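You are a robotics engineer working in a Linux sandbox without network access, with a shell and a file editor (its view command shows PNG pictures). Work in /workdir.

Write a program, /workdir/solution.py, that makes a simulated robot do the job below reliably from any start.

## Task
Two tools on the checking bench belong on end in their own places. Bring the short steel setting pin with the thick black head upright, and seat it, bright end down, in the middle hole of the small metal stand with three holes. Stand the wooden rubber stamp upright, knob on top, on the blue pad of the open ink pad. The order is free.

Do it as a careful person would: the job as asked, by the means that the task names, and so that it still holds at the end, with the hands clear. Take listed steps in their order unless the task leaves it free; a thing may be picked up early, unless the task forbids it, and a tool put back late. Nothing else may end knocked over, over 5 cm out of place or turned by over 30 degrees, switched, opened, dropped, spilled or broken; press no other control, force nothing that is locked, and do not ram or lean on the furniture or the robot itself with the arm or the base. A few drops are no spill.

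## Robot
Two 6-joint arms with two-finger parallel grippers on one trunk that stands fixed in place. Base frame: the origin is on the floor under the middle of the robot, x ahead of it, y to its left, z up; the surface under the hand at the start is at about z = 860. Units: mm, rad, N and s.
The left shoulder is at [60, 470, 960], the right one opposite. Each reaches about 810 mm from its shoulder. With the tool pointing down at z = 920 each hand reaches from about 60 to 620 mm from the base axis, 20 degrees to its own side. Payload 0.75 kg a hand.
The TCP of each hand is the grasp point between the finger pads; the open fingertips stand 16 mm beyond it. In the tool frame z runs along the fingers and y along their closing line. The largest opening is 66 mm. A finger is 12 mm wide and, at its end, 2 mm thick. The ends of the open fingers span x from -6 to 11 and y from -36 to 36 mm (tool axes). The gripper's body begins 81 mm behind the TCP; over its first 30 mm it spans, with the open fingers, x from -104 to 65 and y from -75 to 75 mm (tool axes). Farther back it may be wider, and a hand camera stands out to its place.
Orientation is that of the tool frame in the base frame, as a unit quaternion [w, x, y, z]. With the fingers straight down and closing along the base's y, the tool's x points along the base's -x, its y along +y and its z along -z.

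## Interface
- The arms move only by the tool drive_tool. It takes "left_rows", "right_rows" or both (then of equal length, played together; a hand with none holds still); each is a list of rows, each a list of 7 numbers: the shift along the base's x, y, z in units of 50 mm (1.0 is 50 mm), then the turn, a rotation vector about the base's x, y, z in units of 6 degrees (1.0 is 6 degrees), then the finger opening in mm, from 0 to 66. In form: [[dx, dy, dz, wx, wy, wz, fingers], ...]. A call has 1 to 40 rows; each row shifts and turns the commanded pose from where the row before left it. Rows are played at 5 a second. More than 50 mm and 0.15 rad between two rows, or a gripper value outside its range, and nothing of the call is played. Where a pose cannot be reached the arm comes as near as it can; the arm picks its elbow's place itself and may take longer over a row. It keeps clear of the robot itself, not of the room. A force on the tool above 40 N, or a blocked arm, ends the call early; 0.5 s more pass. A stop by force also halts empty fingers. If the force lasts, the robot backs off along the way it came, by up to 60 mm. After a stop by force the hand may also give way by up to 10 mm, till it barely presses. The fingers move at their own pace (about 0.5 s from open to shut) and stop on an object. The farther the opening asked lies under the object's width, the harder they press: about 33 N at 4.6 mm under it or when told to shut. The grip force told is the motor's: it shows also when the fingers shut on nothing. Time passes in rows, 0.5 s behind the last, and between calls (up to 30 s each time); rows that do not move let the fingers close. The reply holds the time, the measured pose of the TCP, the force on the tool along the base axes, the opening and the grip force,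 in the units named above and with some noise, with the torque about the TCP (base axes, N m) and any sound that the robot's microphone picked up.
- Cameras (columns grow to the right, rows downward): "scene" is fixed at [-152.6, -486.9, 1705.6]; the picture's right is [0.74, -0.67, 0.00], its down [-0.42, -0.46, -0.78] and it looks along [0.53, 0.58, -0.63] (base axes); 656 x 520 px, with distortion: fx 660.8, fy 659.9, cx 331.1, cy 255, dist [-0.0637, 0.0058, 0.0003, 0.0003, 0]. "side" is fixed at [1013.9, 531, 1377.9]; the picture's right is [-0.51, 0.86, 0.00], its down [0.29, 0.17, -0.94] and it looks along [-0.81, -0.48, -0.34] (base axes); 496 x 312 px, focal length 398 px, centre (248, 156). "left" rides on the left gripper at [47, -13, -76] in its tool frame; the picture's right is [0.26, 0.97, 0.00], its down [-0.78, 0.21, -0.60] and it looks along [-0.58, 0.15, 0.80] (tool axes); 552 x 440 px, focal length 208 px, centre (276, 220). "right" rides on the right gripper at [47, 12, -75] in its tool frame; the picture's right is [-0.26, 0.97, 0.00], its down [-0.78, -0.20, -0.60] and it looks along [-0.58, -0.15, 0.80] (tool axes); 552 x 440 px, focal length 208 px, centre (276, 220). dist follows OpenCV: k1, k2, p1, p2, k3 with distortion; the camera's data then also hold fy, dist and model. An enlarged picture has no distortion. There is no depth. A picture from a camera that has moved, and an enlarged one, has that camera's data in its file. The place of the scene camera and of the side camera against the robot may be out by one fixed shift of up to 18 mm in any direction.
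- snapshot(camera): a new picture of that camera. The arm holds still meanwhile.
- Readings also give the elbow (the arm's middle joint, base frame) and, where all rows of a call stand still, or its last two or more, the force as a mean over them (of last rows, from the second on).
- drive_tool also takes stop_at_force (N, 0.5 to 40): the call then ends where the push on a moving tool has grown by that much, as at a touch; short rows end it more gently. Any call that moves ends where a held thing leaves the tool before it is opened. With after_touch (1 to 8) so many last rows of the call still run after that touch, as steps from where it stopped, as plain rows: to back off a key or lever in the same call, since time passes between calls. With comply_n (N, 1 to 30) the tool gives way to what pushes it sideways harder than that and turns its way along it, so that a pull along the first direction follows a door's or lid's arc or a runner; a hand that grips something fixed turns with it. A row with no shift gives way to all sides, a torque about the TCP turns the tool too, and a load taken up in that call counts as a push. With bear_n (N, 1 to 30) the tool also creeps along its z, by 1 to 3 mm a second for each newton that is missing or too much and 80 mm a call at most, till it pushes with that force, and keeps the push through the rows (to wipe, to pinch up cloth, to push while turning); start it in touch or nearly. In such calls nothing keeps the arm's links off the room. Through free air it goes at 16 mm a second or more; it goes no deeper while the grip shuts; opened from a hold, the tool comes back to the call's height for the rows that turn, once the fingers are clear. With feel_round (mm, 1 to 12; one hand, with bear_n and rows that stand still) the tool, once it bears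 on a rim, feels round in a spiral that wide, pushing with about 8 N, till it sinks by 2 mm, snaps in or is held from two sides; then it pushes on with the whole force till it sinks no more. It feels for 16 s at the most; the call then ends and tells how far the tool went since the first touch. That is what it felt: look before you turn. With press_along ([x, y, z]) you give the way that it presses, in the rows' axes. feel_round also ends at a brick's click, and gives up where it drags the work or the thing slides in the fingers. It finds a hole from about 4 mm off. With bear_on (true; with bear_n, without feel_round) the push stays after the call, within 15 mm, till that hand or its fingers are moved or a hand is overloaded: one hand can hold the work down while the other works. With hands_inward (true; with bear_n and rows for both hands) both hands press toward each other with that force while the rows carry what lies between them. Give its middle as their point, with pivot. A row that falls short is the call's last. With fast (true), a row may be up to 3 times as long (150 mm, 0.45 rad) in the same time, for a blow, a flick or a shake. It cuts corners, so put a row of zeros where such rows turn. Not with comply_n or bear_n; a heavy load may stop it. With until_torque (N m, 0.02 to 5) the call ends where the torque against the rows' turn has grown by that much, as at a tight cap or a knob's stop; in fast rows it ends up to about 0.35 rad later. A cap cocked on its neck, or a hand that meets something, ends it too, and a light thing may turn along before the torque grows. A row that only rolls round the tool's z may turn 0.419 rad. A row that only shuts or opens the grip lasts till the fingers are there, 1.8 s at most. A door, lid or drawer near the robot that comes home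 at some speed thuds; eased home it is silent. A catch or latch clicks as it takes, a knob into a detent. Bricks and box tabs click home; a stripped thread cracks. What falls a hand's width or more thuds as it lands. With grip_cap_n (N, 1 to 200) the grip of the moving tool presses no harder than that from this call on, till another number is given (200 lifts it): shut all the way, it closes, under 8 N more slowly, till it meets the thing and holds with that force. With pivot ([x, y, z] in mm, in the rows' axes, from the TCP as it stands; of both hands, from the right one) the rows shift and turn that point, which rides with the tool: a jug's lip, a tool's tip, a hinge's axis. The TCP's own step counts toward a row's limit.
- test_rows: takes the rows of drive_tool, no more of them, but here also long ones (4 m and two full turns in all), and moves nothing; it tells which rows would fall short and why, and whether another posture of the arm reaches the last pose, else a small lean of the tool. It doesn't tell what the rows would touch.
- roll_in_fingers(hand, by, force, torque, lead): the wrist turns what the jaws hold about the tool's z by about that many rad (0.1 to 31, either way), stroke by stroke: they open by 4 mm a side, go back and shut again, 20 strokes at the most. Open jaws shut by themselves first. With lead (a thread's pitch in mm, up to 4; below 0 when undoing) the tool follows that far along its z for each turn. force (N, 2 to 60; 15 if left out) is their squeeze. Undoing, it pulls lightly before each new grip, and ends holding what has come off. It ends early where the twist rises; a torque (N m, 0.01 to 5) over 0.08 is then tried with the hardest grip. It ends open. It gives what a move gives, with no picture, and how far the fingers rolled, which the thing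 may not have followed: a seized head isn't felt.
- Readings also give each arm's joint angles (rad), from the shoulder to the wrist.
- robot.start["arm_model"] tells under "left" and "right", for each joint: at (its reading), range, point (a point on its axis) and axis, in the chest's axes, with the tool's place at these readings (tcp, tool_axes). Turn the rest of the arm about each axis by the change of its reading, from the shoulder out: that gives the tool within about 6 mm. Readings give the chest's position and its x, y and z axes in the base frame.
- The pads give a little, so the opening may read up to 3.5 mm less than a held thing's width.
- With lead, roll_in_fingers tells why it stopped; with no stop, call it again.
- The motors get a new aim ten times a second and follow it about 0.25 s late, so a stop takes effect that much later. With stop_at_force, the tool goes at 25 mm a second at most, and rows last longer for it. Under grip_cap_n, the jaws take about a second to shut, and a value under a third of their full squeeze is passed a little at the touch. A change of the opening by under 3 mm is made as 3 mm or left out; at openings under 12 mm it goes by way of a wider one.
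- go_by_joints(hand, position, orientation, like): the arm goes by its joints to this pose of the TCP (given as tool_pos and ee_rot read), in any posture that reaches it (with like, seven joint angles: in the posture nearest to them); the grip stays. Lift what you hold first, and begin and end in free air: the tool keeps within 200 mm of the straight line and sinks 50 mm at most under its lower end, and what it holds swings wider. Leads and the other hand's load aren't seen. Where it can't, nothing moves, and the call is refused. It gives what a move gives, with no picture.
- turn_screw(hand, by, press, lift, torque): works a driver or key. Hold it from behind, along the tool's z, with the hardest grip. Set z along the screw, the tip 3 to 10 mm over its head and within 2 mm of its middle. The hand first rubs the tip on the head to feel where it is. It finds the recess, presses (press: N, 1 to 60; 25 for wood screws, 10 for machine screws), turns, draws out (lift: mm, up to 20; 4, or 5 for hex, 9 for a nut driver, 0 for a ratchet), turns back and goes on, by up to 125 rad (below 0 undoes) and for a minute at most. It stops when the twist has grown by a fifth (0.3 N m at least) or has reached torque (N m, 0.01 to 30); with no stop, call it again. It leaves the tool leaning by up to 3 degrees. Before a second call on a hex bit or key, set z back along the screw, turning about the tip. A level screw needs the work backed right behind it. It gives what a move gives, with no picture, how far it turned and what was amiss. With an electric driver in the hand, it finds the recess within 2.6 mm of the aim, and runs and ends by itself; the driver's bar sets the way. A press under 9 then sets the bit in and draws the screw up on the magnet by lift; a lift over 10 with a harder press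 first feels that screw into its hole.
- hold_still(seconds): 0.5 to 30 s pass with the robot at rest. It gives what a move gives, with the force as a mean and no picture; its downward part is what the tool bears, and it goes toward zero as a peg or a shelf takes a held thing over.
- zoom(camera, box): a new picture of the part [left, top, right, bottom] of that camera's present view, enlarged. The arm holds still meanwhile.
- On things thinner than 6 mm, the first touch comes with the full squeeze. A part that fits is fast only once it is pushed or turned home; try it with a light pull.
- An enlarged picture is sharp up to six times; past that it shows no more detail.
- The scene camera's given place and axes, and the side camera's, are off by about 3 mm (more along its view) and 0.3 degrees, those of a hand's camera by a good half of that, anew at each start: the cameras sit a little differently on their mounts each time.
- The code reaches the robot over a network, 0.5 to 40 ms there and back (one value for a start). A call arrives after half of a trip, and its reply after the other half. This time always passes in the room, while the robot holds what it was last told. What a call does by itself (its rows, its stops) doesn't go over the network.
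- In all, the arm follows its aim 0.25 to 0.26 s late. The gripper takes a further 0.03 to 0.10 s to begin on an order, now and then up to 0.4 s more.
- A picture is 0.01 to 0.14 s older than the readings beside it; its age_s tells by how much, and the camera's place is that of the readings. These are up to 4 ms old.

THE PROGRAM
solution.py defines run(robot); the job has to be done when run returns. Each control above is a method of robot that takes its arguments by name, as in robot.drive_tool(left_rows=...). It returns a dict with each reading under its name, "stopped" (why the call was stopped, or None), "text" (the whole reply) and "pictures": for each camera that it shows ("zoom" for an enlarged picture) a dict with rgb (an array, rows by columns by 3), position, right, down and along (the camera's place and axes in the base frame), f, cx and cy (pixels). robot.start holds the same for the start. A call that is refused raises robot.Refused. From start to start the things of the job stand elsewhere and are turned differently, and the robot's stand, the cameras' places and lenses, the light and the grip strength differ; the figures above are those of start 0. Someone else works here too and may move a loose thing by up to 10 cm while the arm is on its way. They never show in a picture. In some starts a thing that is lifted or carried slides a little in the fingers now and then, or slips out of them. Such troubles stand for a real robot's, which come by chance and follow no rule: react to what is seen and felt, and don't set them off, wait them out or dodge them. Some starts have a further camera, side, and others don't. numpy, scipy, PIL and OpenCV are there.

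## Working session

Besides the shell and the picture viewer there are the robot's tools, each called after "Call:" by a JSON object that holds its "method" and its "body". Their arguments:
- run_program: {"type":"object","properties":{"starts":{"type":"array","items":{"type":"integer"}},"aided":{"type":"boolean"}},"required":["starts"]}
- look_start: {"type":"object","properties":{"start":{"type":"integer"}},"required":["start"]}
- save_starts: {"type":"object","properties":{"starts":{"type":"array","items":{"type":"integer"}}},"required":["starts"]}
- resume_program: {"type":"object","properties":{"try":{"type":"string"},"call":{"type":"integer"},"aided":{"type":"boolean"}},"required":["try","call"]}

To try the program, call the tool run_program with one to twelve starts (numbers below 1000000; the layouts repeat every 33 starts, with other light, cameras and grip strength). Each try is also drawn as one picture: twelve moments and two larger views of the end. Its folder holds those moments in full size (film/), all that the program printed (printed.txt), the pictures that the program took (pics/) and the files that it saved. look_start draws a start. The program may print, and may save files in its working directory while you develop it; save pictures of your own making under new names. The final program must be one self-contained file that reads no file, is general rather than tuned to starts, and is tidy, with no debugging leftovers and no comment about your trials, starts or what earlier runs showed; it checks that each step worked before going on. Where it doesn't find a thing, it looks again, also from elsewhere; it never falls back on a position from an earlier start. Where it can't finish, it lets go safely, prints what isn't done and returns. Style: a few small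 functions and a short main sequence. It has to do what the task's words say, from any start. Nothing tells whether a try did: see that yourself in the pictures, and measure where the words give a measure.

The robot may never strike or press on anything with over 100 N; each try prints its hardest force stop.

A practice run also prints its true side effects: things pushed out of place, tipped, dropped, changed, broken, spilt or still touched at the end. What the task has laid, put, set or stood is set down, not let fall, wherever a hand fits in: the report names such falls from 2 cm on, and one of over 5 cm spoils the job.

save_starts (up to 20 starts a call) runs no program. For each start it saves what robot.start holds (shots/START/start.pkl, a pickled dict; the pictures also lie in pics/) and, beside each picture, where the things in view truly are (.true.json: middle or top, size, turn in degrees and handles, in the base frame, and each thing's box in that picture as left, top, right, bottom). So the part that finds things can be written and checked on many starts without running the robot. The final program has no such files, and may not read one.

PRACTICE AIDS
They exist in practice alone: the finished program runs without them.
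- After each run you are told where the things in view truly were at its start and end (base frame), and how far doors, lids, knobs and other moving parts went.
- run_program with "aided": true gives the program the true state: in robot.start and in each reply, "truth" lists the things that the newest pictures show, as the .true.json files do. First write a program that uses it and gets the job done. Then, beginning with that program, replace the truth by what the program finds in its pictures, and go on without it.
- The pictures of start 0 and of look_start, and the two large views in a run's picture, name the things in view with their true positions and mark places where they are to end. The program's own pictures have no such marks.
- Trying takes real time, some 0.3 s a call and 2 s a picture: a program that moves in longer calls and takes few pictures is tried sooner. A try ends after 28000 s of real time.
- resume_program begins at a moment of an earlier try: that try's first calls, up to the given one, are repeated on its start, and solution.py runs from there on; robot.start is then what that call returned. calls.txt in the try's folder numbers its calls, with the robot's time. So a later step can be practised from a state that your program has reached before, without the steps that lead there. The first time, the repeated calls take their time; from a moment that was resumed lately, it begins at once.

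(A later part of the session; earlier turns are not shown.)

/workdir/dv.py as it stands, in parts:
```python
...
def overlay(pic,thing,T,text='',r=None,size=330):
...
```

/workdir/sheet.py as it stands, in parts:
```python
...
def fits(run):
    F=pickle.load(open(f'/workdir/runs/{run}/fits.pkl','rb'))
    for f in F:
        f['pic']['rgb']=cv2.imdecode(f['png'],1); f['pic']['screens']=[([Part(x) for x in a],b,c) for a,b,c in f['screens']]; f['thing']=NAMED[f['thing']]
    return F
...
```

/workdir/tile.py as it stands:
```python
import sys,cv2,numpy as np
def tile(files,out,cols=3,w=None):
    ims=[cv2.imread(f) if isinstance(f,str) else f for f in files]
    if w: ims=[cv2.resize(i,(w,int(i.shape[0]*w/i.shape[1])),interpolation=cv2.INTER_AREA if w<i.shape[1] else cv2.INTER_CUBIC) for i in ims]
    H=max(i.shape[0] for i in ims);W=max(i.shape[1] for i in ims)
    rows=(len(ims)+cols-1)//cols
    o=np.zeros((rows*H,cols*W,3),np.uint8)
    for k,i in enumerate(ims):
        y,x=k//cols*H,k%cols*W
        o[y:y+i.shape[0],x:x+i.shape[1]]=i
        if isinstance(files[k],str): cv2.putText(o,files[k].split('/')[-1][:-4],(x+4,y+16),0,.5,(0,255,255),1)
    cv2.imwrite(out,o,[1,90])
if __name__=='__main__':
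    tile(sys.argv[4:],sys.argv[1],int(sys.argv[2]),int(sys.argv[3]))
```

```bash
cd /workdir; cat src/jobs.py; cat src/dev.py
```

```text
# ---------------------------------------------------------------- planning

SLANTS = {PIN: (50, 62), STAMP: (0, 30)}  # the slants of grasp at which the camera sees the thing's foot and its place
DETOUR = 3.5                              # the cost of a direct move from which it may pay to set the thing down on the way


def grasps(start):
    """Tool poses in the frame of a thing that lies so, their slants, and their costs.

    The slant is positive where the camera is on the side of the thing's foot, and so can watch it.
    """
    slants = np.array([0, 15, 30, 40, 48, 55, 62, 70, 80, 90, 105, 120, -30, -55, -75, -90, -105])
    headings, slants = (grid.ravel() for grid in np.meshgrid(range(0, 360, 15), slants))
    poses = np.array([tool_pose(HOLD, *way) @ shift(-GRIP) for way in zip(headings, slants)])
    slope = abs((start @ poses)[:, 2, 1])  # the fingers should close on a level line
    return poses, slants, abs(slants) / 100 + (slants < 0) * .5 + (slope / .3) ** 2


def pad_places(rail):
    """For each way round, the stamp's pose in the pad's frame that is furthest from the rim and the rail, and its cost."""
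    offsets = np.array([(x, y, PAD_TOP) for x in range(-40, 41) for y in range(-20, 21)])
    places, costs = [], []
    for R in round_of(10):
        to_rim = (np.array(PAD_SIZE) / 2 - abs(offsets[:, :2]) - abs(R[:2, :2]) @ RUBBER_SIZE / 2).min(1)
        to_rail = rail - apply(PAD.pose, offsets)[:, 0] - abs((PAD.pose @ R)[0, :2]) @ BLOCK_SIZE / 2
        margin = np.minimum(to_rim, to_rail - 4) + 3 * np.minimum(to_rim - 1, 0) - .05 * norm(offsets[:, :2], axis=1)
        places.append(shift(offsets[margin.argmax()]) @ R)
        costs.append(max(1 - margin.max() / 16, 0) ** 2 * 2)
    return np.array(places), np.where(np.array(costs) < min(costs) + .8, costs, np.inf)


def final_places(cell, thing):
    """The poses in which the thing may end, and their costs."""
    places, costs = (shift(Z * HOLE_BOTTOM) @ round_of(15), np.zeros(24)) if thing is PIN else pad_places(cell.rail)
    return TARGET[thing].pose @ places, costs


def spare_places(cell, thing):
    """Poses on free parts of the bench, costed by how well the arm nearest to the target could take the thing from there."""
    near = thing if TARGET[thing].pose is None else TARGET[thing]
    shoulder, places, costs = cell.nearest_arm(near.centre()).shoulder, [], []
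    for xy in np.array([(cell.rail - x, y) for x in (145, 185, 225) for y in range(-350, 351, 50)]):
        if all(norm(other.centre()[:2] - xy) > 2 * other.radius + 50 for other in known_things(thing)):
            back = shoulder[:2] - xy
            top = np.append(unit(back), 0) if thing is PIN else np.append(unit(back) / 3, 1)  # where its top had best point
            places += [thing.resting(R, xy) for R in thing.rests]
            costs += [3 * max(1 - R[:3, 2] @ top, 0) + ((norm(back) - 470) / 120) ** 2 for R in thing.rests]
    best, rolls = np.argsort(costs)[:len(costs) // 2], round_of(15 if thing is PIN else 180)
    return (np.array(places)[best, None] @ rolls).reshape(-1, 4, 4), np.repeat(np.array(costs)[best], len(rolls))


def easiest_move(cell, thing, goals, goal_costs, slants=(-120, 120)):
    """The cost, the arm and the grasp of the easiest way to move the thing to one of the goals."""
    height = thing.height(thing.pose)
    start = shift(-Z * height * (height < 12)) @ thing.pose
    poses, slant, costs = grasps(start)
    costs = np.where((slants[0] <= slant) & (slant <= slants[1]), costs, np.inf)
    options = []
    for arm in cell.arms.values():
        taking = costs + np.maximum(*(arm.strain(start @ poses @ shift(-Z * back)) for back in (0, 45)))
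        for i in np.argsort(taking)[:40]:
            cost = taking[i] + cell.crowding(start @ poses[i], thing.width + OPEN, thing)
            putting = goal_costs + arm.strain(goals @ poses[i]) if cost < np.inf else []
            options += [(cost + putting[k], arm, poses[i], goals[k]) for k in np.argsort(putting)[:3]]
    options = [(cost + cell.crowding(goal @ grasp, 66, thing), arm, grasp) for cost, arm, grasp, goal in sorted(options, key=first)[:30]]
    return min(options, key=first, default=(np.inf, None, None))


def plan(cell, thing):
    """The arm and the grasp for the next move, and whether this is to the thing's place rather than to a spare one."""
    places, costs = final_places(cell, thing)
    cost, arm, grasp = easiest_move(cell, thing, places, costs - costs.min(), SLANTS[thing])
    if cost > DETOUR:
        spare_cost, *way = easiest_move(cell, thing, *spare_places(cell, thing))
        if spare_cost + DETOUR / 2 < min(cost, 4 * DETOUR):
            return *way, False
    if cost > 3 * DETOUR:
        thing.pose = None
        raise Trouble(f'no hand can take the {thing.name} as it seems to lie')
    return arm, grasp, True


# ---------------------------------------------------------------- handling

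def close_in(cell, thing, arm, grasp):
    """Steers the open fingers round the thing by the hand's camera, till they are there or rest on something."""
    stalls = 0
    for back, span in ((25, 25), (8, 15), (0, 10), (0, 10), (0, 10), (0, 10), (None, 10)):
        expected, pic = thing.pose, cell.picture(arm.side, [thing.centre()], thing.radius + span)
        if not cell.track(pic, thing, span) or norm(turn_between(expected, thing.pose)) > 20 * DEG:
            raise Trouble(f'the {thing.name} is no longer where it was')
        miss = norm((apply(inv(arm.pose) @ thing.pose, HOLD) - GRIP) / (2.5, 3, 3))
        if miss < 1 or back is None or stalls == 2:
            break
        stalls = 0 if arm.move(thing.pose @ grasp @ shift(-Z * back)) else stalls + 1
    if stalls:
        arm.ease()
    if miss > 3.5:
        raise Trouble(f'the fingers do not get round the {thing.name}')


def pick(cell, thing, arm, grasp):
    """Grips the thing and lifts it clear of the bench and the rail."""
    arm.grip(thing.width + OPEN)
    cell.travel(arm, thing.pose @ grasp @ shift(-Z * 55))
    close_in(cell, thing, arm, grasp)
    held = inv(arm.pose) @ thing.pose
    arm.grip(0)
    if not -9 < arm.gap - thing.width < 5:
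        raise Trouble(f'the fingers missed the {thing.name}')
    arm.load, arm.held = thing, shift(-Y * apply(held, HOLD)[1]) @ held
    points = apply(thing.pose, thing.points)
    away = -X * np.clip(points[:, 0].max() + 25 - cell.rail, 0, 80)
    if (points[points[:, 2] < RAIL_LOW, 0] > cell.rail - 12).any():
        arm.move(shift(away + 6 * Z) @ arm.pose)
        away = 0
    arm.move(shift(away + 35 * Z) @ arm.pose)
    cell.track_load(arm)


def release(arm):
    """Opens the fingers and draws them back along their length."""
    arm.load = arm.held = None
    arm.grip(66)
    arm.move(shift(10 * Z) @ arm.pose @ shift(-Z * 55))


def best_place(cell, arm):
    """The final pose of the load that suits the way it is held."""
    places, costs = final_places(cell, arm.load)
    poses = places @ inv(arm.held)
    if arm.load is PIN:  # the hand should not look along the row of holes
        costs = costs + .5 * (poses[:, :3, 0] @ STAND.pose[:3, 0]) ** 2 + .5 * (poses[:, :3, 2] @ STAND.pose[:3, 0]) ** 2
    return places[cell.cheapest(arm, poses, costs)]


def bring_over(cell, arm, height):
    """Carries the load to a height over its place. Gives that place in the target's frame."""
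    place = best_place(cell, arm)
    cell.travel(arm, shift(Z * height) @ place @ inv(arm.held))
    return inv(TARGET[arm.load].pose) @ place


def sight(cell, arm, place, span):
    """Looks at the load and its target, and gives where its foot is from its place."""
    thing, target = arm.load, TARGET[arm.load]
    pic = cell.picture(arm.side, [thing.centre(), target.centre()], 60)
    if not cell.track_load(arm, pic) and thing is PIN:
        raise Trouble(f'lost sight of the {thing.name}')
    seen = cell.track(pic, target, span, 1.5)
    offset = (inv(target.pose) @ thing.pose)[:3, 3] - place[:3, 3]
    if not seen and offset[2] > 8 and not cell.out_of_sight(pic, target):
        raise Trouble(f'the {target.name} is no longer where it was')
    return offset


def hover(arm, place, height):
    return arm.move(TARGET[arm.load].pose @ shift(Z * height) @ place @ inv(arm.held), pace=.15)


def sink_into_hole(cell, arm, place):
    """Lowers the pin step by step, steering its tip over the hole or sliding it off the rim. Tells whether it went in."""
    heights = []
    while len(heights) < 6 or heights[-6] - heights[-1] > 1.5:
        offset = sight(cell, arm, place, 6 if heights else 25)
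        heights.append(offset[2] - (HOLE_TOP - HOLE_BOTTOM))
        if heights[-1] < -5:
            return norm(offset[:2]) < 6
        if abs(heights[-1]) < 1.5:
            hover(arm, shift(-offset * (.5, .5, 0)) @ place, offset[2] - 1.2)
        else:
            hover(arm, place, offset[2] - max(heights[-1] / 2, 3.5))
    arm.ease()
    return False


def insert_pin(cell, arm):
    place = bring_over(cell, arm, HOLE_TOP + 12)
    for _ in range(4):
        if sink_into_hole(cell, arm, place):
            hover(arm, place, 6)
            if arm.touch_down(15) and sight(cell, arm, place, 6)[2] < 8:
                return release(arm)
        hover(arm, place, HOLE_TOP)
    raise Trouble('the pin does not go into the hole')


def sink_to_pad(cell, arm, place):
    """Lowers the stamp step by step to just over the pad. Tells whether it got past the rail."""
    for height, span in ((40, 25), (22, 12), (10, 12)):
        sight(cell, arm, place, span)
        if not hover(arm, place, height) and height < RAIL_TOP - BENCH - PAD_TOP:
            arm.ease()
            return False
    return True


def set_stamp(cell, arm):
    place = bring_over(cell, arm, 55)
    for slack in (-3, -2, -1, 0):
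        if not sink_to_pad(cell, arm, place):
            place = inv(PAD.pose) @ shift(-4 * X) @ PAD.pose @ place
        elif arm.touch_down(32):
            sight(cell, arm, place, 6)
            if in_place(STAMP, slack):
                return release(arm)
        hover(arm, place, 50)
    raise Trouble('the stamp does not come to stand on the pad')


def set_aside(cell, arm):
    """Sets the load down on the bench, where it can be taken afresh."""
    places, costs = spare_places(cell, arm.load)
    place = places[cell.cheapest(arm, places @ inv(arm.held), costs)]
    cell.travel(arm, shift(Z * 35) @ place @ inv(arm.held))
    cell.track_load(arm)
    arm.move(shift(Z * 14) @ place @ inv(arm.held))
    arm.touch_down(40)
    release(arm)


def recover(cell, arm):
    """Gets a hand clear after trouble, keeping hold of a load that is still there."""
    if arm.load:
        arm.grip(0)
        if arm.gap > EMPTY:
            return arm.move(shift(Z * np.clip(60 - arm.load.height(arm.load.pose), 0, 40)) @ arm.pose)
        arm.load.pose = arm.load.resting(arm.load.rests[0], arm.load.centre())
        arm.load = arm.held = None
    if arm.pose[2, 3] < BENCH + 110:
        release(arm)


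# ---------------------------------------------------------------- the job

def in_place(thing, slack=0):
    """Whether the thing stands where it belongs, going by the latest poses."""
    T = inv(TARGET[thing].pose) @ thing.pose
    if T[2, 2] < np.cos(12 * DEG) or T[2, 3] > SEAT[thing] + 10:
        return False
    if thing is PIN:
        return norm(thing.centre(T)[:2]) < 10
    return (abs(apply(T, slab((*RUBBER_SIZE, 0)))[:, :2]) < np.array(PAD_SIZE) / 2 + 2.5 + slack).all()


def confirmed(cell, camera, thing):
    """Whether one picture shows the thing in its place: either of the two, and the other where it then has to be."""
    target = TARGET[thing]
    before = thing.pose, target.pose
    if any(T is None for T in before) or thing.pose[2, 2] < np.cos(20 * DEG) or norm(thing.centre() - target.centre()) > 90:
        return False
    pic = cell.picture(camera, [thing.centre(), target.centre()], 85)
    aside, span = (thing.centre() - target.centre()) * (1, 1, 0) * (thing is STAMP), 10 if thing is PIN else 30
    offset = aside + Z * (SEAT[thing] + thing.middle[2] - target.middle[2])
    for one, other, sign in ((target, thing, 1), (thing, target, -1)):
        if cell.track(pic, one, 30):
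            other.pose = shift(one.centre() + sign * offset - other.centre()) @ other.pose
            if cell.track(pic, other, span):
                height = (inv(target.pose) @ thing.pose)[2, 3] - SEAT[thing]
                thing.pose = thing.sunk(thing.pose, pic['position'], np.clip(height, -span / 2, span / 2))
                if in_place(thing):
                    return True
        thing.pose, target.pose = before
    return False


def attempt(cell, thing, regrasp):
    """One go at bringing the thing to its place; tells whether it is seen there afterwards."""
    arm, target = cell.loaded_arm(), TARGET[thing]
    if arm and (regrasp or arm.load is not thing):
        return set_aside(cell, arm)
    if arm:
        cell.inspect(target, arm, like=arm.pose)
        cell.track_load(arm)
    else:
        cell.find(thing, target)
        if confirmed(cell, cell.inspect(thing).side, thing):
            return True
        arm, grasp, direct = plan(cell, thing)
        if direct:
            cell.inspect(target, arm)
        pick(cell, thing, arm, grasp)
        if not direct:
            return set_aside(cell, arm)
    (insert_pin if thing is PIN else set_stamp)(cell, arm)
    cell.look_at(arm, target.centre() + 25 * Z, like=arm.pose)
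    return confirmed(cell, arm.side, thing)


def guarded(step, cell, *arguments):
    """Runs a step and gives its result; after trouble it gets the hands clear and gives None."""
    try:
        return step(cell, *arguments)
    except (Trouble, cell.robot.Refused) as trouble:
        print(trouble)
        for arm in cell.arms.values() if step is not recover else ():
            guarded(recover, cell, arm)


def do_job(cell, thing):
    """Keeps at it till the thing is in its place, with a new grasp if the same one has failed twice."""
    failures = 0
    for _ in range(8):
        if guarded(attempt, cell, thing, failures > 1):
            return True
        failures = failures + 1 if cell.loaded_arm() else 0
    for _ in range(3):
        if cell.loaded_arm():
            guarded(set_aside, cell, cell.loaded_arm())
    return False


def run(robot):
    cell = Cell(robot)
    guarded(Cell.search, cell, 'scene', THINGS)
    for thing in (PIN, STAMP):
        do_job(cell, thing)
    for thing in (PIN, STAMP):
        guarded(Cell.park, cell)
        if not (guarded(confirmed, cell, 'scene', thing) or do_job(cell, thing)):
            print(f'not done: the {thing.name} is not in its place')
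    guarded(Cell.park, cell)

# ================================================================ development wrapper
import pickle, traceback, time as _time
np.set_printoptions(suppress=True, precision=1, linewidth=200)
_LOG, _FITS, _TRUTH, _NOW = open('log.txt', 'w'), [], {}, [0, 0]
def _say(*a):
    print(f'[{_NOW[1]:3d} {_NOW[0]:5.1f}]', *a, file=_LOG, flush=True)
_print = print
def print(*a, **k):
    if 'file' not in k: _say('PRINT', *a)
    _print(*a, **k)
class _Spy:
    def __init__(s, robot): s.r = robot; s.start = robot.start; s.Refused = robot.Refused
    def __getattr__(s, name):
        f = getattr(s.r, name)
        def call(**k):
            r = f(**k); _NOW[1] += 1; _NOW[0] = r.get('t', _NOW[0])
            for t in r.get('truth') or []:
                if not (t['name'] == 'ink pad' and 'top' not in t): _TRUTH[t['name']] = t
            if r.get('stopped'): _say('STOPPED', r['stopped'], '|', r['text'][:400])
            s.last = r
            return r
        return call
_locate = locate
def locate(pic, thing, guesses, span, firm):
    t0 = _time.time(); q, T = _locate(pic, thing, guesses, span, firm)
    who = traceback.extract_stack(limit=2)[0].name
    t = _TRUTH.get(thing.name); d = ''
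    if t: d = f"true {t.get('centre', t.get('top'))} tilt {t.get('tilt')} yaw {t.get('yaw')}"
    _say(f'  fit#{len(_FITS)} {who} {thing.name[-5:]} q={q:.2f} c={thing.centre(T)} tilt {np.arccos(np.clip(T[2,2],-1,1))/DEG:.0f} moved {thing.centre(T)-thing.centre(guesses[0])} {norm(turn_between(guesses[0],T))/DEG:.0f}deg', d)
    p = {k: v for k, v in pic.items() if k not in ('rgb', 'screens')}
    _FITS.append(dict(pic=p, png=cv2.imencode('.png', pic['rgb'])[1], screens=[([x.points for x in a], b, c) for a, b, c in pic['screens']],
                      thing=thing.name, guesses=np.array(guesses), span=span, firm=firm, q=q, T=T, who=who, truth=dict(_TRUTH), call=_NOW[1]))
    return q, T
def _wrap(cls, name, report):
    f = getattr(cls, name) if cls else globals()[name]
    def g(*a, **k):
        r = f(*a, **k); _say(report(r, *a, **k)); return r
    setattr(cls, name, g) if cls else globals().__setitem__(name, g)
_wrap(Arm, 'move', lambda r, s, T, *a, **k: f'move{"" if r else "!"} {s.side} to {T[:3,3]} err {s.pose[:3,3]-T[:3,3]} {norm(turn_between(T,s.pose))/DEG:.1f}deg F {np.array(s.robot.last[s.side+"_force"])} gap {s.gap} dev {((s.q-s.command)*1000).round()}')
_wrap(Arm, 'grip', lambda r, s, o, **k: f'grip {s.side} {o} -> {s.gap}')
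_wrap(Cell, 'swing', lambda r, c, s, q: f'swing {s.side} to {s.forward(q)[:3,3]} z {(100*s.forward(q)[:3,2]).round()} q {q} err {s.pose[:3,3]-s.forward(q)[:3,3]} rail {c.rail} dev {((s.q-s.command)*1000).round()}')
_wrap(None, 'sight', lambda r, *x, **k: f'SIGHT {r}')
_wrap(None, 'rail_edge', lambda r, *x, **k: f'RAIL {r}')
_PLAYS = []
_play = Arm.play
def _p(s, c):
    q0, c0 = s.q, s.command
    _play(s, c); _PLAYS.append((s.side, q0, c0, np.array(c), s.q, bool(s.load)))
Arm.play = _p
_wrap(None, 'confirmed', lambda r, c, cam, t: f'CONFIRMED {cam} {t.name} {r}')
_wrap(None, 'plan', lambda r, *a, **k: f'PLAN {r[0].side} {round(np.arccos(-r[1][2,2])/DEG)} direct {r[2]}')
_wrap(None, 'easiest_move', lambda r, *a, **k: f'COST {r[0]:.1f}')
_wrap(Arm, 'touch_down', lambda r, *a, **k: f'TOUCH {r}')
_wrap(Arm, 'ease', lambda r, *a, **k: f'EASE')
_wrap(Cell, 'track_load', lambda r, c, arm, *a, **k: f'HELD {r} {apply(arm.held, HOLD)} axis {(100*arm.held[:3,2]).round()} gap {arm.gap}')
_run = run
def run(robot):
    try:
        _run(_Spy(robot))
    except Exception:
        _say(traceback.format_exc()); _print(traceback.format_exc()[-600:])
    finally:
        pickle.dump(_FITS, open('fits.pkl', 'wb')); pickle.dump(_PLAYS, open('plays.pkl', 'wb'))
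```

```bash
cd /workdir; cat pin.sh; cat lg.sh; cat summ.py; python3 summ.py 023; ./pin.sh 023_start92
```

```text
#!/bin/bash
# the insertion, compactly
./lg.sh $1 200 | awk '/PLAN left/{exit} /HELD/{on=1} on' | sed -E 's/^\[([0-9]+) [0-9.]+\]/\1/; s/ true \[([^]]*)\].*/ T[\1]/; s/ dev.*//; s/ z \[.*\] err/ err/; s/fit#[0-9]+ //; s/track_load g pin/P/; s/track stand/S/; s/HELD True/H/; s/ axis//; s/ gap.*//; s/c=//' | awk '{printf "%s%s", ($1==p?" |":"\n"), ($1==p?substr($0,length($1)+1):$0); p=$1}' | cut -c1-${2:-230}
#!/bin/bash
# compact log
sed -E 's/ +/ /g; s/\[ /[/g; s/ \]/]/g; s/\.0([],])/\1/g; s/np\.(True|False)_/\1/; s/array//; s/ gap [0-9.]+ dev/ dev/; s/ rail / r/; s/(left|right) to //; s/ moved [^d]*deg//' runs/$1/log.txt | cut -c1-${2:-170}
import sys,glob,re
for d in sorted(glob.glob(f'/workdir/runs/{sys.argv[1]}_*'),key=lambda d:int(d.split('start')[1])):
    L=open(d+'/log.txt').read().splitlines(); out=[]
    for l in L:
        if ' PLAN ' in l: w=l.split(); out.append(w[-4][0]+w[-3]+('' if w[-1]=='True' else '>'))
        elif 'CONFIRMED' in l and (l.endswith('True') or 'scene' in l): out.append('ok' if l.endswith('True') else 'SCENE-NO')
        elif 'PRINT' in l: out.append('['+l.split('PRINT')[1].strip()[-42:]+']')
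        elif 'Traceback' in l: out.append('CRASH')
    F=[max(abs(float(x)) for x in m.split()) for m in re.findall(r' F \[([^\]]*)\]','\n'.join(L))]
    print(d.split('/')[-1],L[-1][:11],f'F{max(F or [0]):.0f}',' '.join(out)[:int(sys.argv[2]) if len(sys.argv)>2 else 400])
023_start81 [121 164.6] F23 r55 ok l80> l0 ok ok ok
023_start82 [121 161.6] F24 r55 ok l80> l0 ok ok ok
023_start83 [131 174.3] F23 r55 ok l80> l0 ok ok ok
023_start84 [139 175.9] F21 r55 [the pin stand is no longer where it was] ok l55> l0 ok ok ok
023_start85 [120 159.6] F22 r55 ok l80> l0 ok ok ok
023_start86 [127 177.8] F20 r55 ok l70> l0 ok ok ok
023_start88 [124 164.2] F25 r55 ok l70> l0 ok ok ok
023_start89 [158 219.9] F21 r55 [the commanded pose is now the measured one] r55 ok l55> l0 ok ok ok
023_start91 [177 233.0] F19 r55 ok l80> l0 ok ok ok
023_start92 [173 245.7] F19 r55 [the commanded pose is now the measured one] r55 [the setting pin is no longer where it was] r55 ok l80> [the commanded pose is now the measured one] l30 ok ok ok
023_start93 [125 168.4] F21 r55 ok l80> l0 ok ok ok
023_start94 [124 169.7] F28 r55 ok l80> l0 ok ok ok

76 H [-2.3 -0.4 7.9] [-81. -1. -59.]
77 swing [474.2 -269.8 984.9] err [1.2 -1. 4.7] r564.0
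78 P q=0.59 [484.5 -274.7 965.] tilt 3 T[479, -270, 961] | H [-2.5 -0.4 10.5] [-79. -0. -61.] | S q=0.58 [484.3 -278.3 883.5] tilt 2 T[480, -270, 879] | SIGHT [0.3 0.9 48.1]
79 move [476.4 -271.8 978.9] err [-1.8 1.3 -0.9] 0.5deg F [0.2 1.5 5.6]
80 P q=0.59 [484.2 -274.1 953.9] tilt 2 T[478, -269, 949] | H [-2.5 -0.4 10.3] [-78. 0. -62.] | S q=0.61 [485.1 -277.8 883.4] tilt 3 T[480, -270, 879] | SIGHT [0.6 1.6 37.1]
81 move [477.3 -270.7 973.3] err [1.1 -0.2 0.8] 0.5deg F [-10.8 -9.2 -2.3]
82 P q=0.62 [487. -275. 949.6] tilt 3 T[481, -270, 945] | H [-2.5 -0.4 10.4] [-79. -0. -61.] | S q=0.63 [484.6 -277.6 883.3] tilt 3 T[480, -270, 879] | SIGHT [-0.8 -0.9 32.9]
83 move [476.8 -270.6 971.] err [-0.9 0.2 -0.9] 0.5deg F [2. 0.3 5.]
84 P q=0.60 [484.7 -274.3 945.5] tilt 3 T[479, -270, 941] | H [-2.5 -0.4 10.5] [-79. -0. -61.] | S q=0.65 [484.8 -277.2 883.4] tilt 3 T[480, -270, 879] | SIGHT [0.1 1.6 28.6]
85 move [476.6 -270.5 966.8] err [-0.4 0.7 0.1] 0.3deg F [1.6 1.7 5.4]
86 P q=0.60 [485.2 -273.6 942.5] tilt 3 T[480, -269, 938] | H [-2.5 -0.4 10.4] [-79. -0. -61.] | S q=0.66 [484.9 -277. 883.6] tilt 3 T[480, -270, 879] | SIGHT [0.6 0.5 25.5]
87 move [476.8 -270.6 966.2] err [0.6 0.3 -0.3] 0.2deg F [-11.4 -9.3 -1.1]
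88 P q=0.59 [488.8 -275.5 942.3] tilt 8 T[481, -270, 937] | H [-2.8 -0.4 10.5] [-72. 2. -70.] | S q=0.65 [485.2 -277.4 883.6] tilt 3 T[480, -270, 879] | SIGHT [-3. -7.2 25.5]
89 move [473.3 -269.2 967.1] err [2.1 -0.4 0.5] 0.7deg F [1.4 -0.3 -11.1]
90 P q=0.57 [481.8 -273. 942.6] tilt 6 T[476, -268, 939] | H [-2.5 -0.4 10.4] [-79. -0. -62.] | S q=0.62 [484.1 -276.9 882.6] tilt 3 T[480, -270, 879] | SIGHT [2.6 6.8 26.7]
91 move [479.9 -271.6 966.5] err [-3. -0.4 -0.7] 0.7deg F [2.2 1.2 4.5]
92 P q=0.59 [485.4 -275.6 941.6] tilt 3 T[480, -271, 937] | H [-2.4 -0.4 10.3] [-79. -0. -61.] | S q=0.65 [484.9 -276.9 883.4] tilt 3 T[480, -270, 879] | SIGHT [-1. 1.2 24.7]
93 move [477.2 -269.8 965.2] err [0.9 0.1 -0.1] 0.4deg F [1.2 0.2 4.9]
94 P q=0.59 [489.4 -274.8 941.] tilt 8 T[481, -269, 936] | H [-2.8 -0.4 10.4] [-72. 2. -70.] | S q=0.66 [485.4 -276.9 883.5] tilt 3 T[480, -270, 879] | SIGHT [-2.8 -7.3 24.3]
95 move [477.2 -270.4 963.5] err [1.9 -1.6 1.1] 1.0deg F [0.8 0.3 -10.3]
96 P q=0.57 [490.4 -277.6 939.3] tilt 6 T[480, -271, 936] | H [-3.4 -0.6 11.6] [-67. 3. -74.] | S q=0.64 [482.8 -276.8 882.5] tilt 3 T[478, -269, 879] | SIGHT [-5.2 -9.2 23.4]
97 move [474.4 -270.1 962.7] err [1. -1.8 -0.1] 0.7deg F [1.9 2.1 -9.4]
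98 P q=0.51 [484.1 -276.3 935.] tilt 8 T[475, -270, 934] | H [-3.8 -1.2 14.] [-76. -0. -64.] | S q=0.61 [474.5 -274.5 881.8] tilt 3 T[470, -267, 879] | SIGHT [-2.3 -3.8 20.1]
99 move [463.4 -267.5 947.9] err [-3.6 1.5 -2.] 1.3deg F [3.1 1.8 3.7]
100 move! [459.8 -266. 942.9] err [-0.3 -0.1 1.7] 0.3deg F [2.8 0.4 5.4]
101 move [459.8 -266. 941.6] err [0.1 0.3 0.1] 0.4deg F [0.2 2.5 7.]
102 move! [459.8 -266. 938.7] err [0.3 0.3 2.9] 0.4deg F [-7.6 -5. 5.5]
103 move! [459.8 -266. 938.6] err [0.5 0.2 2.9] 0.3deg F [-7.2 -4.8 8.7]
104 move! [459.8 -266. 938.5] err [0.5 -0.2 3.2] 0.7deg F [-3.5 -2.8 10.8]
105 EASE | TOUCH True
106 P q=0.50 [472.9 -271.5 915.2] tilt 3 T[462, -265, 913] | H [-4.1 -1.3 14.7] [-76. 0. -64.] | S q=0.66 [465.8 -270.9 883.] tilt 3 T[460, -265, 879] | SIGHT [-1.9 -5.8 -1.3]
107 grip right 66 -> 65.7
108 move [419.9 -255.7 988.3] err [4. -0.2 1.6] 0.8deg F [9. 7.7 -4.4]
109 swing [386.3 -249.6 1021.7] err [4.6 -2.6 3.] r564.0
110 S q=0.63 [464.1 -273.3 880.5] tilt 3 T[460, -265, 879] | track g pin q=0.59 [467.2 -272.1 911.1] tilt 3 T[460, -264, 912] | CONFIRMED right setting pin True
111 swing [300. -470. 1150.] err [1.1 -2. 0.] r564.0
112 swing [483.7 45.7 1028.] err [-2.4 0.5 -14.4] r564.0
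114 examine stamp q=0.52 [539.1 19.7 893.1] tilt 43 T[542, 20, 897] | RAIL 559.0 | CONFIRMED left rubber stamp False | COST inf | COST 3.9
```

```bash
cd /workdir; ./pin.sh 023_start81;  ./pin.sh 023_start83
```

```text
24 H [-0.5 -1.7 6.3] [-84. -1. -54.]
25 swing [423.9 -268.7 984.] err [1.3 -0.3 3.] r513.0
26 P q=0.65 [436. -274.4 960.8] tilt 4 T[436, -271, 962] | H [0.3 -1.6 11.2] [-82. 0. -58.] | S q=0.48 [430.2 -274. 876.3] tilt 1 T[430, -270, 879] | SIGHT [-2.1 -7.9 51.1]
27 move [422.8 -269.3 975.6] err [0.5 2.3 -1.7] 0.2deg F [-9.3 -8.9 -0.6]
28 P q=0.60 [432.1 -271.6 947.1] tilt 1 T[433, -268, 948] | H [0.3 -1.5 11.2] [-82. 0. -58.] | S q=0.57 [429. -273.2 877.5] tilt 1 T[430, -270, 879] | SIGHT [1.3 -2.6 36.1]
29 move [421.7 -269.3 969.4] err [-1.1 -0.7 3.1] 0.4deg F [8.2 13.7 -2.7]
30 P q=0.59 [429.9 -274.6 945.8] tilt 1 T[430, -271, 947] | H [0.3 -1.6 11.2] [-81. 0. -58.] | S q=0.59 [429.1 -273.1 877.8] tilt 1 T[430, -270, 879] | SIGHT [-1.2 -0.5 34.5]
31 move [421.7 -269.6 968.9] err [0.4 -1.6 -2.2] 0.3deg F [0.6 3.3 4.8]
32 P q=0.63 [431.2 -275.6 939.8] tilt 1 T[431, -272, 941] | H [0.3 -1.6 11.2] [-82. 0. -58.] | S q=0.62 [428.9 -273.1 877.8] tilt 1 T[430, -270, 879] | SIGHT [-2.2 -1.4 28.5]
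33 move [421.6 -269.6 963.7] err [-1.5 0.8 -0.5] 0.7deg F [-1. -0.3 3.3]
34 P q=0.58 [427.8 -273. 936.] tilt 4 T[429, -270, 937] | H [0.4 -1.7 11.4] [-84. -1. -54.] | S q=0.64 [428.7 -272.9 877.8] tilt 1 T[430, -270, 879] | SIGHT [1. 3.5 24.8]
35 move [422.6 -269.8 962.] err [-0.1 0.9 -0.8] 0.2deg F [0.2 0.4 3.7]
36 P q=0.58 [431.9 -272.9 934.7] tilt 1 T[433, -269, 936] | H [0.4 -1.7 11.4] [-84. -0. -54.] | S q=0.67 [432.6 -272.9 877.9] tilt 0 T[434, -270, 879] | SIGHT [0.5 1.1 23.3]
37 move [424.6 -269. 958.3] err [0.3 -1.5 1.7] 0.2deg F [-2.2 1.8 4.4]
38 P q=0.58 [434.9 -275.3 933.3] tilt 2 T[435, -271, 935] | H [0.3 -1.6 11.3] [-82. 0. -57.] | S q=0.67 [435.3 -274.6 877.8] tilt 0 T[436, -271, 879] | SIGHT [-1.1 -0.6 22.1]
39 move [427.4 -270.9 957.1] err [1. -0.3 2.4] 0.7deg F [-5.5 -1.8 -8.7]
40 P q=0.58 [437.2 -274.9 932.7] tilt 2 T[438, -272, 934] | H [0.5 -1.6 11.3] [-84. -0. -55.] | S q=0.66 [436.9 -274.3 877.9] tilt 0 T[438, -271, 879] | SIGHT [0.5 0.7 21.3]
41 move [429. -270.6 956.3] err [-0.3 1.6 -2.6] 0.8deg F [4. 1.3 4.5]
42 P q=0.59 [438.1 -273.6 927.1] tilt 1 T[439, -270, 928] | H [0.3 -1.7 11.3] [-83. 0. -56.] | S q=0.68 [437.9 -274.5 877.9] tilt 0 T[439, -271, 879] | SIGHT [0.4 -0.3 15.7]
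43 move [429.7 -270.7 944.6] err [0.1 -0.7 0.9] 0.3deg F [0.9 3.6 5.7]
44 move [429.8 -271.4 942.5] err [0. -0.3 0.1] 0.2deg F [0.3 4.9 5.1]
45 move [429.8 -271.4 939.6] err [-0.1 0.2 -1.4] 0.4deg F [1. -1.8 4.6]
46 move! [429.8 -271.4 935.2] err [0.2 0.2 2.9] 0.1deg F [1.3 2.2 8.4]
47 move [429.8 -271.4 935.1] err [1.8 0. 2.5] 0.6deg F [-2.6 -3.1 10.5]
48 move! [429.8 -271.4 934.6] err [1.7 -0.2 3.] 0.7deg F [4.4 1.1 13.2]
49 EASE | TOUCH True
50 P q=0.54 [440.9 -275.7 911.] tilt 1 T[441, -271, 912] | H [0.2 -1.6 11.2] [-84. 2. -55.] | S q=0.68 [439.3 -274.8 877.6] tilt 0 T[440, -271, 879] | SIGHT [-1. -1.1 -0.1]
51 grip right 66 -> 65.7
52 move [386.5 -259.7 977.6] err [-0.4 1.3 -1.8] 0.3deg F [7.4 7.9 -5.1]
53 swing [359.8 -253.5 1016.3] err [1.2 -1.2 2.7] r513.0
54 S q=0.67 [440. -275.3 876.2] tilt 1 T[440, -271, 879] | track g pin q=0.52 [442.1 -275.5 909.] tilt 1 T[441, -271, 912] | CONFIRMED right setting pin True
55 swing [300. -470. 1150.] err [1.1 1.5 4.4] r513.0
56 swing [428.9 31.6 1025.2] err [-0.9 -1.7 -14.1] r513.0
58 examine stamp q=0.61 [492.9 28.4 893.9] tilt 44 T[492, 20, 897] | RAIL 507.0 | CONFIRMED left rubber stamp False | COST inf | COST 1.9

24 H [-2.4 0.3 5.9] [-86. -1. -52.]
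25 swing [420.9 -269.2 979.5] err [-1.6 0.5 4.5] r508.0
26 P q=0.60 [426.6 -270. 962.8] tilt 0 T[422, -262, 966] | H [-2.4 0.3 5.9] [-86. -1. -52.] | S q=0.53 [431.5 -280.4 875.7] tilt 2 T[430, -270, 879] | SIGHT [9.1 5.8 53.8]
27 move [427.4 -276.7 970.7] err [0.1 0.7 -1.2] 0.3deg F [-9.2 -10.2 -0.9]
28 P q=0.59 [433.6 -278.1 947.9] tilt 2 T[430, -270, 951] | H [-2.3 0.3 5.9] [-86. -1. -51.] | S q=0.57 [431.9 -280.2 875.7] tilt 2 T[430, -270, 879] | SIGHT [0.1 0.4 38.8]
29 move [427.8 -276.3 963.1] err [-0.3 1.3 -0.3] 0.6deg F [2.5 0.2 4.3]
30 P q=0.58 [434. -277.3 941.4] tilt 2 T[430, -269, 944] | H [-2.4 0.3 6.] [-86. -0. -52.] | S q=0.59 [432.2 -279.9 876.] tilt 2 T[430, -270, 879] | SIGHT [0.7 -0.4 32.]
31 move [427.7 -275.8 959.6] err [-0.8 -0.4 -0.5] 0.4deg F [-0.6 -3.8 2.1]
32 P q=0.58 [433.2 -278.8 937.7] tilt 3 T[429, -271, 940] | H [-2.4 0.3 6.] [-86. -1. -52.] | S q=0.61 [432. -280.4 875.8] tilt 2 T[430, -270, 879] | SIGHT [-0.5 0.3 28.5]
33 move [427.3 -276.2 955.8] err [0.5 0.6 -0.1] 0.3deg F [0.5 2. 5.7]
34 P q=0.56 [434.7 -278. 934.5] tilt 2 T[431, -270, 937] | H [-2.5 0.3 6.1] [-85. -0. -53.] | S q=0.63 [432.3 -279.6 876.4] tilt 2 T[430, -270, 879] | SIGHT [-0.4 -1.8 24.6]
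35 move [426.5 -275.5 954.9] err [0.5 -1.4 1.1] 0.5deg F [5.7 10.1 -7.4]
36 P q=0.57 [437.1 -281. 933.8] tilt 2 T[430, -271, 937] | H [-3.8 -0.7 10.1] [-86. -1. -50.] | S q=0.62 [432.1 -279.4 876.3] tilt 2 T[430, -270, 879] | SIGHT [-2.7 -3.3 24.]
37 move [423.6 -273.6 952.7] err [1.2 0.1 -0.1] 0.5deg F [3.7 0.2 4.9]
38 P q=0.56 [435.7 -278.3 930.4] tilt 2 T[427, -268, 934] | H [-4. -0.8 10.4] [-85. -1. -52.] | S q=0.64 [431.7 -278.9 876.2] tilt 2 T[429, -269, 879] | SIGHT [-1.1 -3.6 20.8]
39 move [422.2 -273.1 938.1] err [-0.2 0.6 -0.1] 0.3deg F [1.3 0.3 3.5]
40 move [422. -272.5 935.] err [-0.7 0.2 -0.3] 0.3deg F [0.9 -1.3 4.6]
41 move [422. -272.5 931.7] err [0.2 0.7 -0.2] 0.3deg F [-1.4 0.9 5.]
42 move! [422. -272.5 928.5] err [0.7 0.6 2.9] 0.6deg F [0.9 5.3 7.5]
43 move! [422. -272.5 928.4] err [0.7 0.7 3.] 0.6deg F [-6.1 -10.6 7.2]
44 move! [422. -272.5 928.4] err [0.9 0.7 3.] 0.4deg F [-7. -7.5 10.8]
45 EASE | TOUCH True
46 P q=0.51 [436. -277.6 910.2] tilt 7 T[426, -266, 913] | H [-4.5 -0.8 10.] [-80. 2. -61.] | S q=0.64 [429.4 -276.6 876.7] tilt 2 T[425, -267, 879] | SIGHT [-4.2 -10.2 0.2]
47 grip right 66 -> 66.0
48 move [378.5 -257.4 970.5] err [-0.7 0.2 1.9] 0.4deg F [9.1 12.1 -4.8]
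49 swing [349.9 -255.3 1015.4] err [0.4 1.7 4.2] r508.0
50 S q=0.59 [423. -274. 872.] tilt 3 T[425, -267, 879] | track g pin q=0.43 [425.6 -272.5 906.5] tilt 5 T[426, -266, 912] | track g pin q=0.45 [440.5 -278. 898.2] tilt 7 T[426, -266, 912] | S q=0.57 [423. -274.1 871.9] tilt 3 T[42
51 swing [421.5 -277.6 1049.8] err [2.8 0.4 -3.8] r508.0
53 examine g pin q=0.68 [422.8 -266. 905.6] tilt 2 T[426, -266, 912]
54 S q=0.50 [420.3 -267.1 875.4] tilt 2 T[425, -267, 879] | track g pin q=0.67 [423.4 -265.9 904.5] tilt 2 T[426, -266, 912] | CONFIRMED right setting pin True
55 swing [300. -470. 1150.] err [-2.6 0.7 5.6] r508.0
56 swing [446.8 42.4 1025.] err [-0.7 0.9 -12.6] r508.0
58 examine stamp q=0.52 [484. 19.3 892.8] tilt 44 T[492, 20, 897] | RAIL 503.0 | CONFIRMED left rubber stamp False | COST inf | COST 1.9
```

```bash
cd /workdir; cat sheet.py; grep -n "fit#" runs/023_start83/log.txt | grep -E "^\S*\[ (3[2-8]|46)" | cut -c1-170; grep -n "fit#" runs/023_start92/log.txt | grep -E "^\S*\[ (8[6-9]|9[0-8])" | cut -c1-170; cat runs/023_start83/../023_start83/printed.txt | head
```

```text
from dv import *
NAMED={t.name:t for t in THINGS}
def fits(run):
    F=pickle.load(open(f'/workdir/runs/{run}/fits.pkl','rb'))
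    for f in F:
        f['pic']['rgb']=cv2.imdecode(f['png'],1); f['pic']['screens']=[([Part(x) for x in a],b,c) for a,b,c in f['screens']]; f['thing']=NAMED[f['thing']]
    return F
if __name__=='__main__':
    F=fits(sys.argv[1]); sel=eval(sys.argv[2]) if len(sys.argv)>2 else range(len(F))
    sel=[i for i in sel if i<len(F)]
    cols=8 if len(sel)>20 else 5 if len(sel)>8 else 4
    tile([overlay(F[i]['pic'],F[i]['thing'],F[i]['T'],f"{i} {F[i]['who']} {F[i]['q']:.2f}",size=1600//cols) for i in sel],'v/a.jpg',cols)
44:[ 32  48.5]   fit#17 track_load g pin q=0.58 c=[ 433.2 -278.8  937.7] tilt 3 moved [-0.  0. -0.] 0deg true [429.0, -271.0, 940.0] tilt 1 yaw 65.0
46:[ 32  48.5]   fit#18 track stand q=0.61 c=[ 432.  -280.4  875.8] tilt 2 moved [-0.2 -0.4 -0.3] 0deg true [430.0, -270.0, 879.0] tilt 0 yaw -90.0
49:[ 34  50.5]   fit#19 track_load g pin q=0.56 c=[ 434.7 -278.   934.5] tilt 2 moved [ 0.3 -0.1  0. ] 1deg true [431.0, -270.0, 937.0] tilt 1 yaw 64.0
51:[ 34  50.5]   fit#20 track stand q=0.63 c=[ 432.3 -279.6  876.4] tilt 2 moved [0.3 0.7 0.7] 0deg true [430.0, -270.0, 879.0] tilt 0 yaw -90.0
54:[ 36  52.3]   fit#21 track_load g pin q=0.57 c=[ 437.1 -281.   933.8] tilt 2 moved [ 3.2 -1.7 -1. ] 2deg true [430.0, -271.0, 937.0] tilt 1 yaw 64.0
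56:[ 36  52.3]   fit#22 track stand q=0.62 c=[ 432.1 -279.4  876.3] tilt 2 moved [-0.2  0.2 -0.1] 0deg true [430.0, -270.0, 879.0] tilt 0 yaw -90.0
59:[ 38  54.5]   fit#23 track_load g pin q=0.56 c=[ 435.7 -278.3  930.4] tilt 2 moved [ 0.7 -0.3  0.1] 1deg true [427.0, -268.0, 934.0] tilt 1 yaw 65.0
61:[ 38  54.5]   fit#24 track stand q=0.64 c=[ 431.7 -278.9  876.2] tilt 2 moved [-0.4  0.5 -0.1] 1deg true [429.0, -269.0, 879.0] tilt 0 yaw -90.0
71:[ 46  62.5]   fit#25 track_load g pin q=0.51 c=[ 436.  -277.6  910.2] tilt 7 moved [ 1.8 -1.1  0.8] 6deg true [426.0, -266.0, 913.0] tilt 1 yaw 65.0
73:[ 46  62.5]   fit#26 track stand q=0.64 c=[ 429.4 -276.6  876.7] tilt 2 moved [-2.3  2.3  0.5] 1deg true [425.0, -267.0, 879.0] tilt 0 yaw -90.0
116:[ 86 126.2]   fit#39 track_load g pin q=0.60 c=[ 485.2 -273.6  942.5] tilt 3 moved [-0.  0.  0.] 0deg true [480.0, -269.0, 938.0] tilt 0 yaw 104.0
118:[ 86 126.2]   fit#40 track stand q=0.66 c=[ 484.9 -277.   883.6] tilt 3 moved [0.1 0.2 0.2] 0deg true [480.0, -270.0, 879.0] tilt 0 yaw -90.0
121:[ 88 127.6]   fit#41 track_load g pin q=0.59 c=[ 488.8 -275.5  942.3] tilt 8 moved [ 2.5 -1.1  0.4] 7deg true [481.0, -270.0, 937.0] tilt 0 yaw 104.0
123:[ 88 127.6]   fit#42 track stand q=0.65 c=[ 485.2 -277.4  883.6] tilt 3 moved [ 0.3 -0.4 -0. ] 0deg true [480.0, -270.0, 879.0] tilt 0 yaw -90.0
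126:[ 90 131.6]   fit#43 track_load g pin q=0.57 c=[ 481.8 -273.   942.6] tilt 6 moved [-2.4  1.  -0.1] 6deg true [476.0, -268.0, 939.0] tilt 6 yaw 103.0
128:[ 90 131.6]   fit#44 track stand q=0.62 c=[ 484.1 -276.9  882.6] tilt 3 moved [-1.2  0.4 -1. ] 1deg true [480.0, -270.0, 879.0] tilt 0 yaw -90.0
131:[ 92 135.1]   fit#45 track_load g pin q=0.59 c=[ 485.4 -275.6  941.6] tilt 3 moved [-0.2  0.1 -0. ] 0deg true [480.0, -271.0, 937.0] tilt 1 yaw 104.0
133:[ 92 135.1]   fit#46 track stand q=0.65 c=[ 484.9 -276.9  883.4] tilt 3 moved [0.8 0.  0.8] 0deg true [480.0, -270.0, 879.0] tilt 0 yaw -90.0
136:[ 94 137.1]   fit#47 track_load g pin q=0.59 c=[ 489.4 -274.8  941. ] tilt 8 moved [ 2.4 -1.   0.4] 7deg true [481.0, -269.0, 936.0] tilt 0 yaw 104.0
138:[ 94 137.1]   fit#48 track stand q=0.66 c=[ 485.4 -276.9  883.5] tilt 3 moved [0.5 0.  0.1] 0deg true [480.0, -270.0, 879.0] tilt 0 yaw -90.0
141:[ 96 141.0]   fit#49 track_load g pin q=0.57 c=[ 490.4 -277.6  939.3] tilt 6 moved [ 2.2 -1.1 -0.3] 3deg true [480.0, -271.0, 936.0] tilt 5 yaw 103.0
143:[ 96 141.0]   fit#50 track stand q=0.64 c=[ 482.8 -276.8  882.5] tilt 3 moved [-2.5  0.  -1. ] 1deg true [478.0, -269.0, 879.0] tilt 0 yaw -90.0
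146:[ 98 144.0]   fit#51 track_load g pin q=0.51 c=[ 484.1 -276.3  935. ] tilt 8 moved [-0.7  0.2 -1.3] 8deg true [475.0, -270.0, 934.0] tilt 10 yaw 103.0
148:[ 98 144.0]   fit#52 track stand q=0.61 c=[ 474.5 -274.5  881.8] tilt 3 moved [-8.3  2.3 -0.7] 1deg true [470.0, -267.0, 879.0] tilt 0 yaw -89.0
```

```bash
cd /workdir; cat dv.py; cat > t35.py <<'E'
from sheet import *
A=fits('023_start83'); B=fits('023_start92')
sel=[A[17],A[19],A[21],A[25],B[39],B[41],B[45],B[47]]
tile([overlay(f['pic'],f['thing'],f['T'],f"{f['q']:.2f}",size=480) for f in sel],'v/a.jpg',4)
E
export OMP_NUM_THREADS=1; python3 t35.py
```

```text
import pickle,json,os,sys,time
src=''.join(open(f'/workdir/src/{n}.py').read() for n in os.environ.get('PARTS','geo shapes vision').split())
exec(src)
from tile import tile
np.set_printoptions(suppress=True,precision=2,linewidth=160)
S=sorted(int(d) for d in os.listdir('/workdir/shots'))
def start(s): return pickle.load(open(f'/workdir/shots/{s}/start.pkl','rb'))
def truth(s):
    out={}
    for c in ('scene','side','left','right'):
        f=f'/workdir/shots/{s}/pics/000_{c}.true.json'
        if os.path.exists(f):
            for t in json.load(open(f))['things']:
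                if t['name']=='ink pad' and 'top' not in t: out['padbox']=t
                else: out[t['name']]=t
    if 'pin stand' not in out: out['pin stand']={'centre':list(np.array(out['setting pin']['centre'])+(-54,-151,8)),'yaw':-90}
    return out
def tcentre(t): return np.array(t.get('centre',t.get('top')))
def overlay(pic,thing,T,text='',r=None,size=330):
    c=thing.centre(T); r=r or thing.radius*1.35
    v=View(pic,c,r,size/2/r)
    u,w=np.meshgrid(*[np.arange(-v.c,v.c+1.)]*2)
    uv=(project(pic,v.eye+np.dstack([u,w,np.full_like(u,v.f)])@v.axes.T)-.5).astype(np.float32)
    im=cv2.remap(np.ascontiguousarray(pic['rgb'][...,::-1]),uv,None,cv2.INTER_LINEAR)
    im=(255*(im/255.)**.75).astype(np.uint8)
    P,n,l,seen=v.outline(thing,T,5)
    for (a,b),s in zip(v.project(P),seen):
        if abs(a)+abs(b)<5000: cv2.circle(im,(int(a*16),int(b*16)),12,(0,0,255) if s else (255,128,0),-1,cv2.LINE_AA,4)
    cv2.putText(im,text,(3,14),0,.45,(0,255,255),1)
    return im
```

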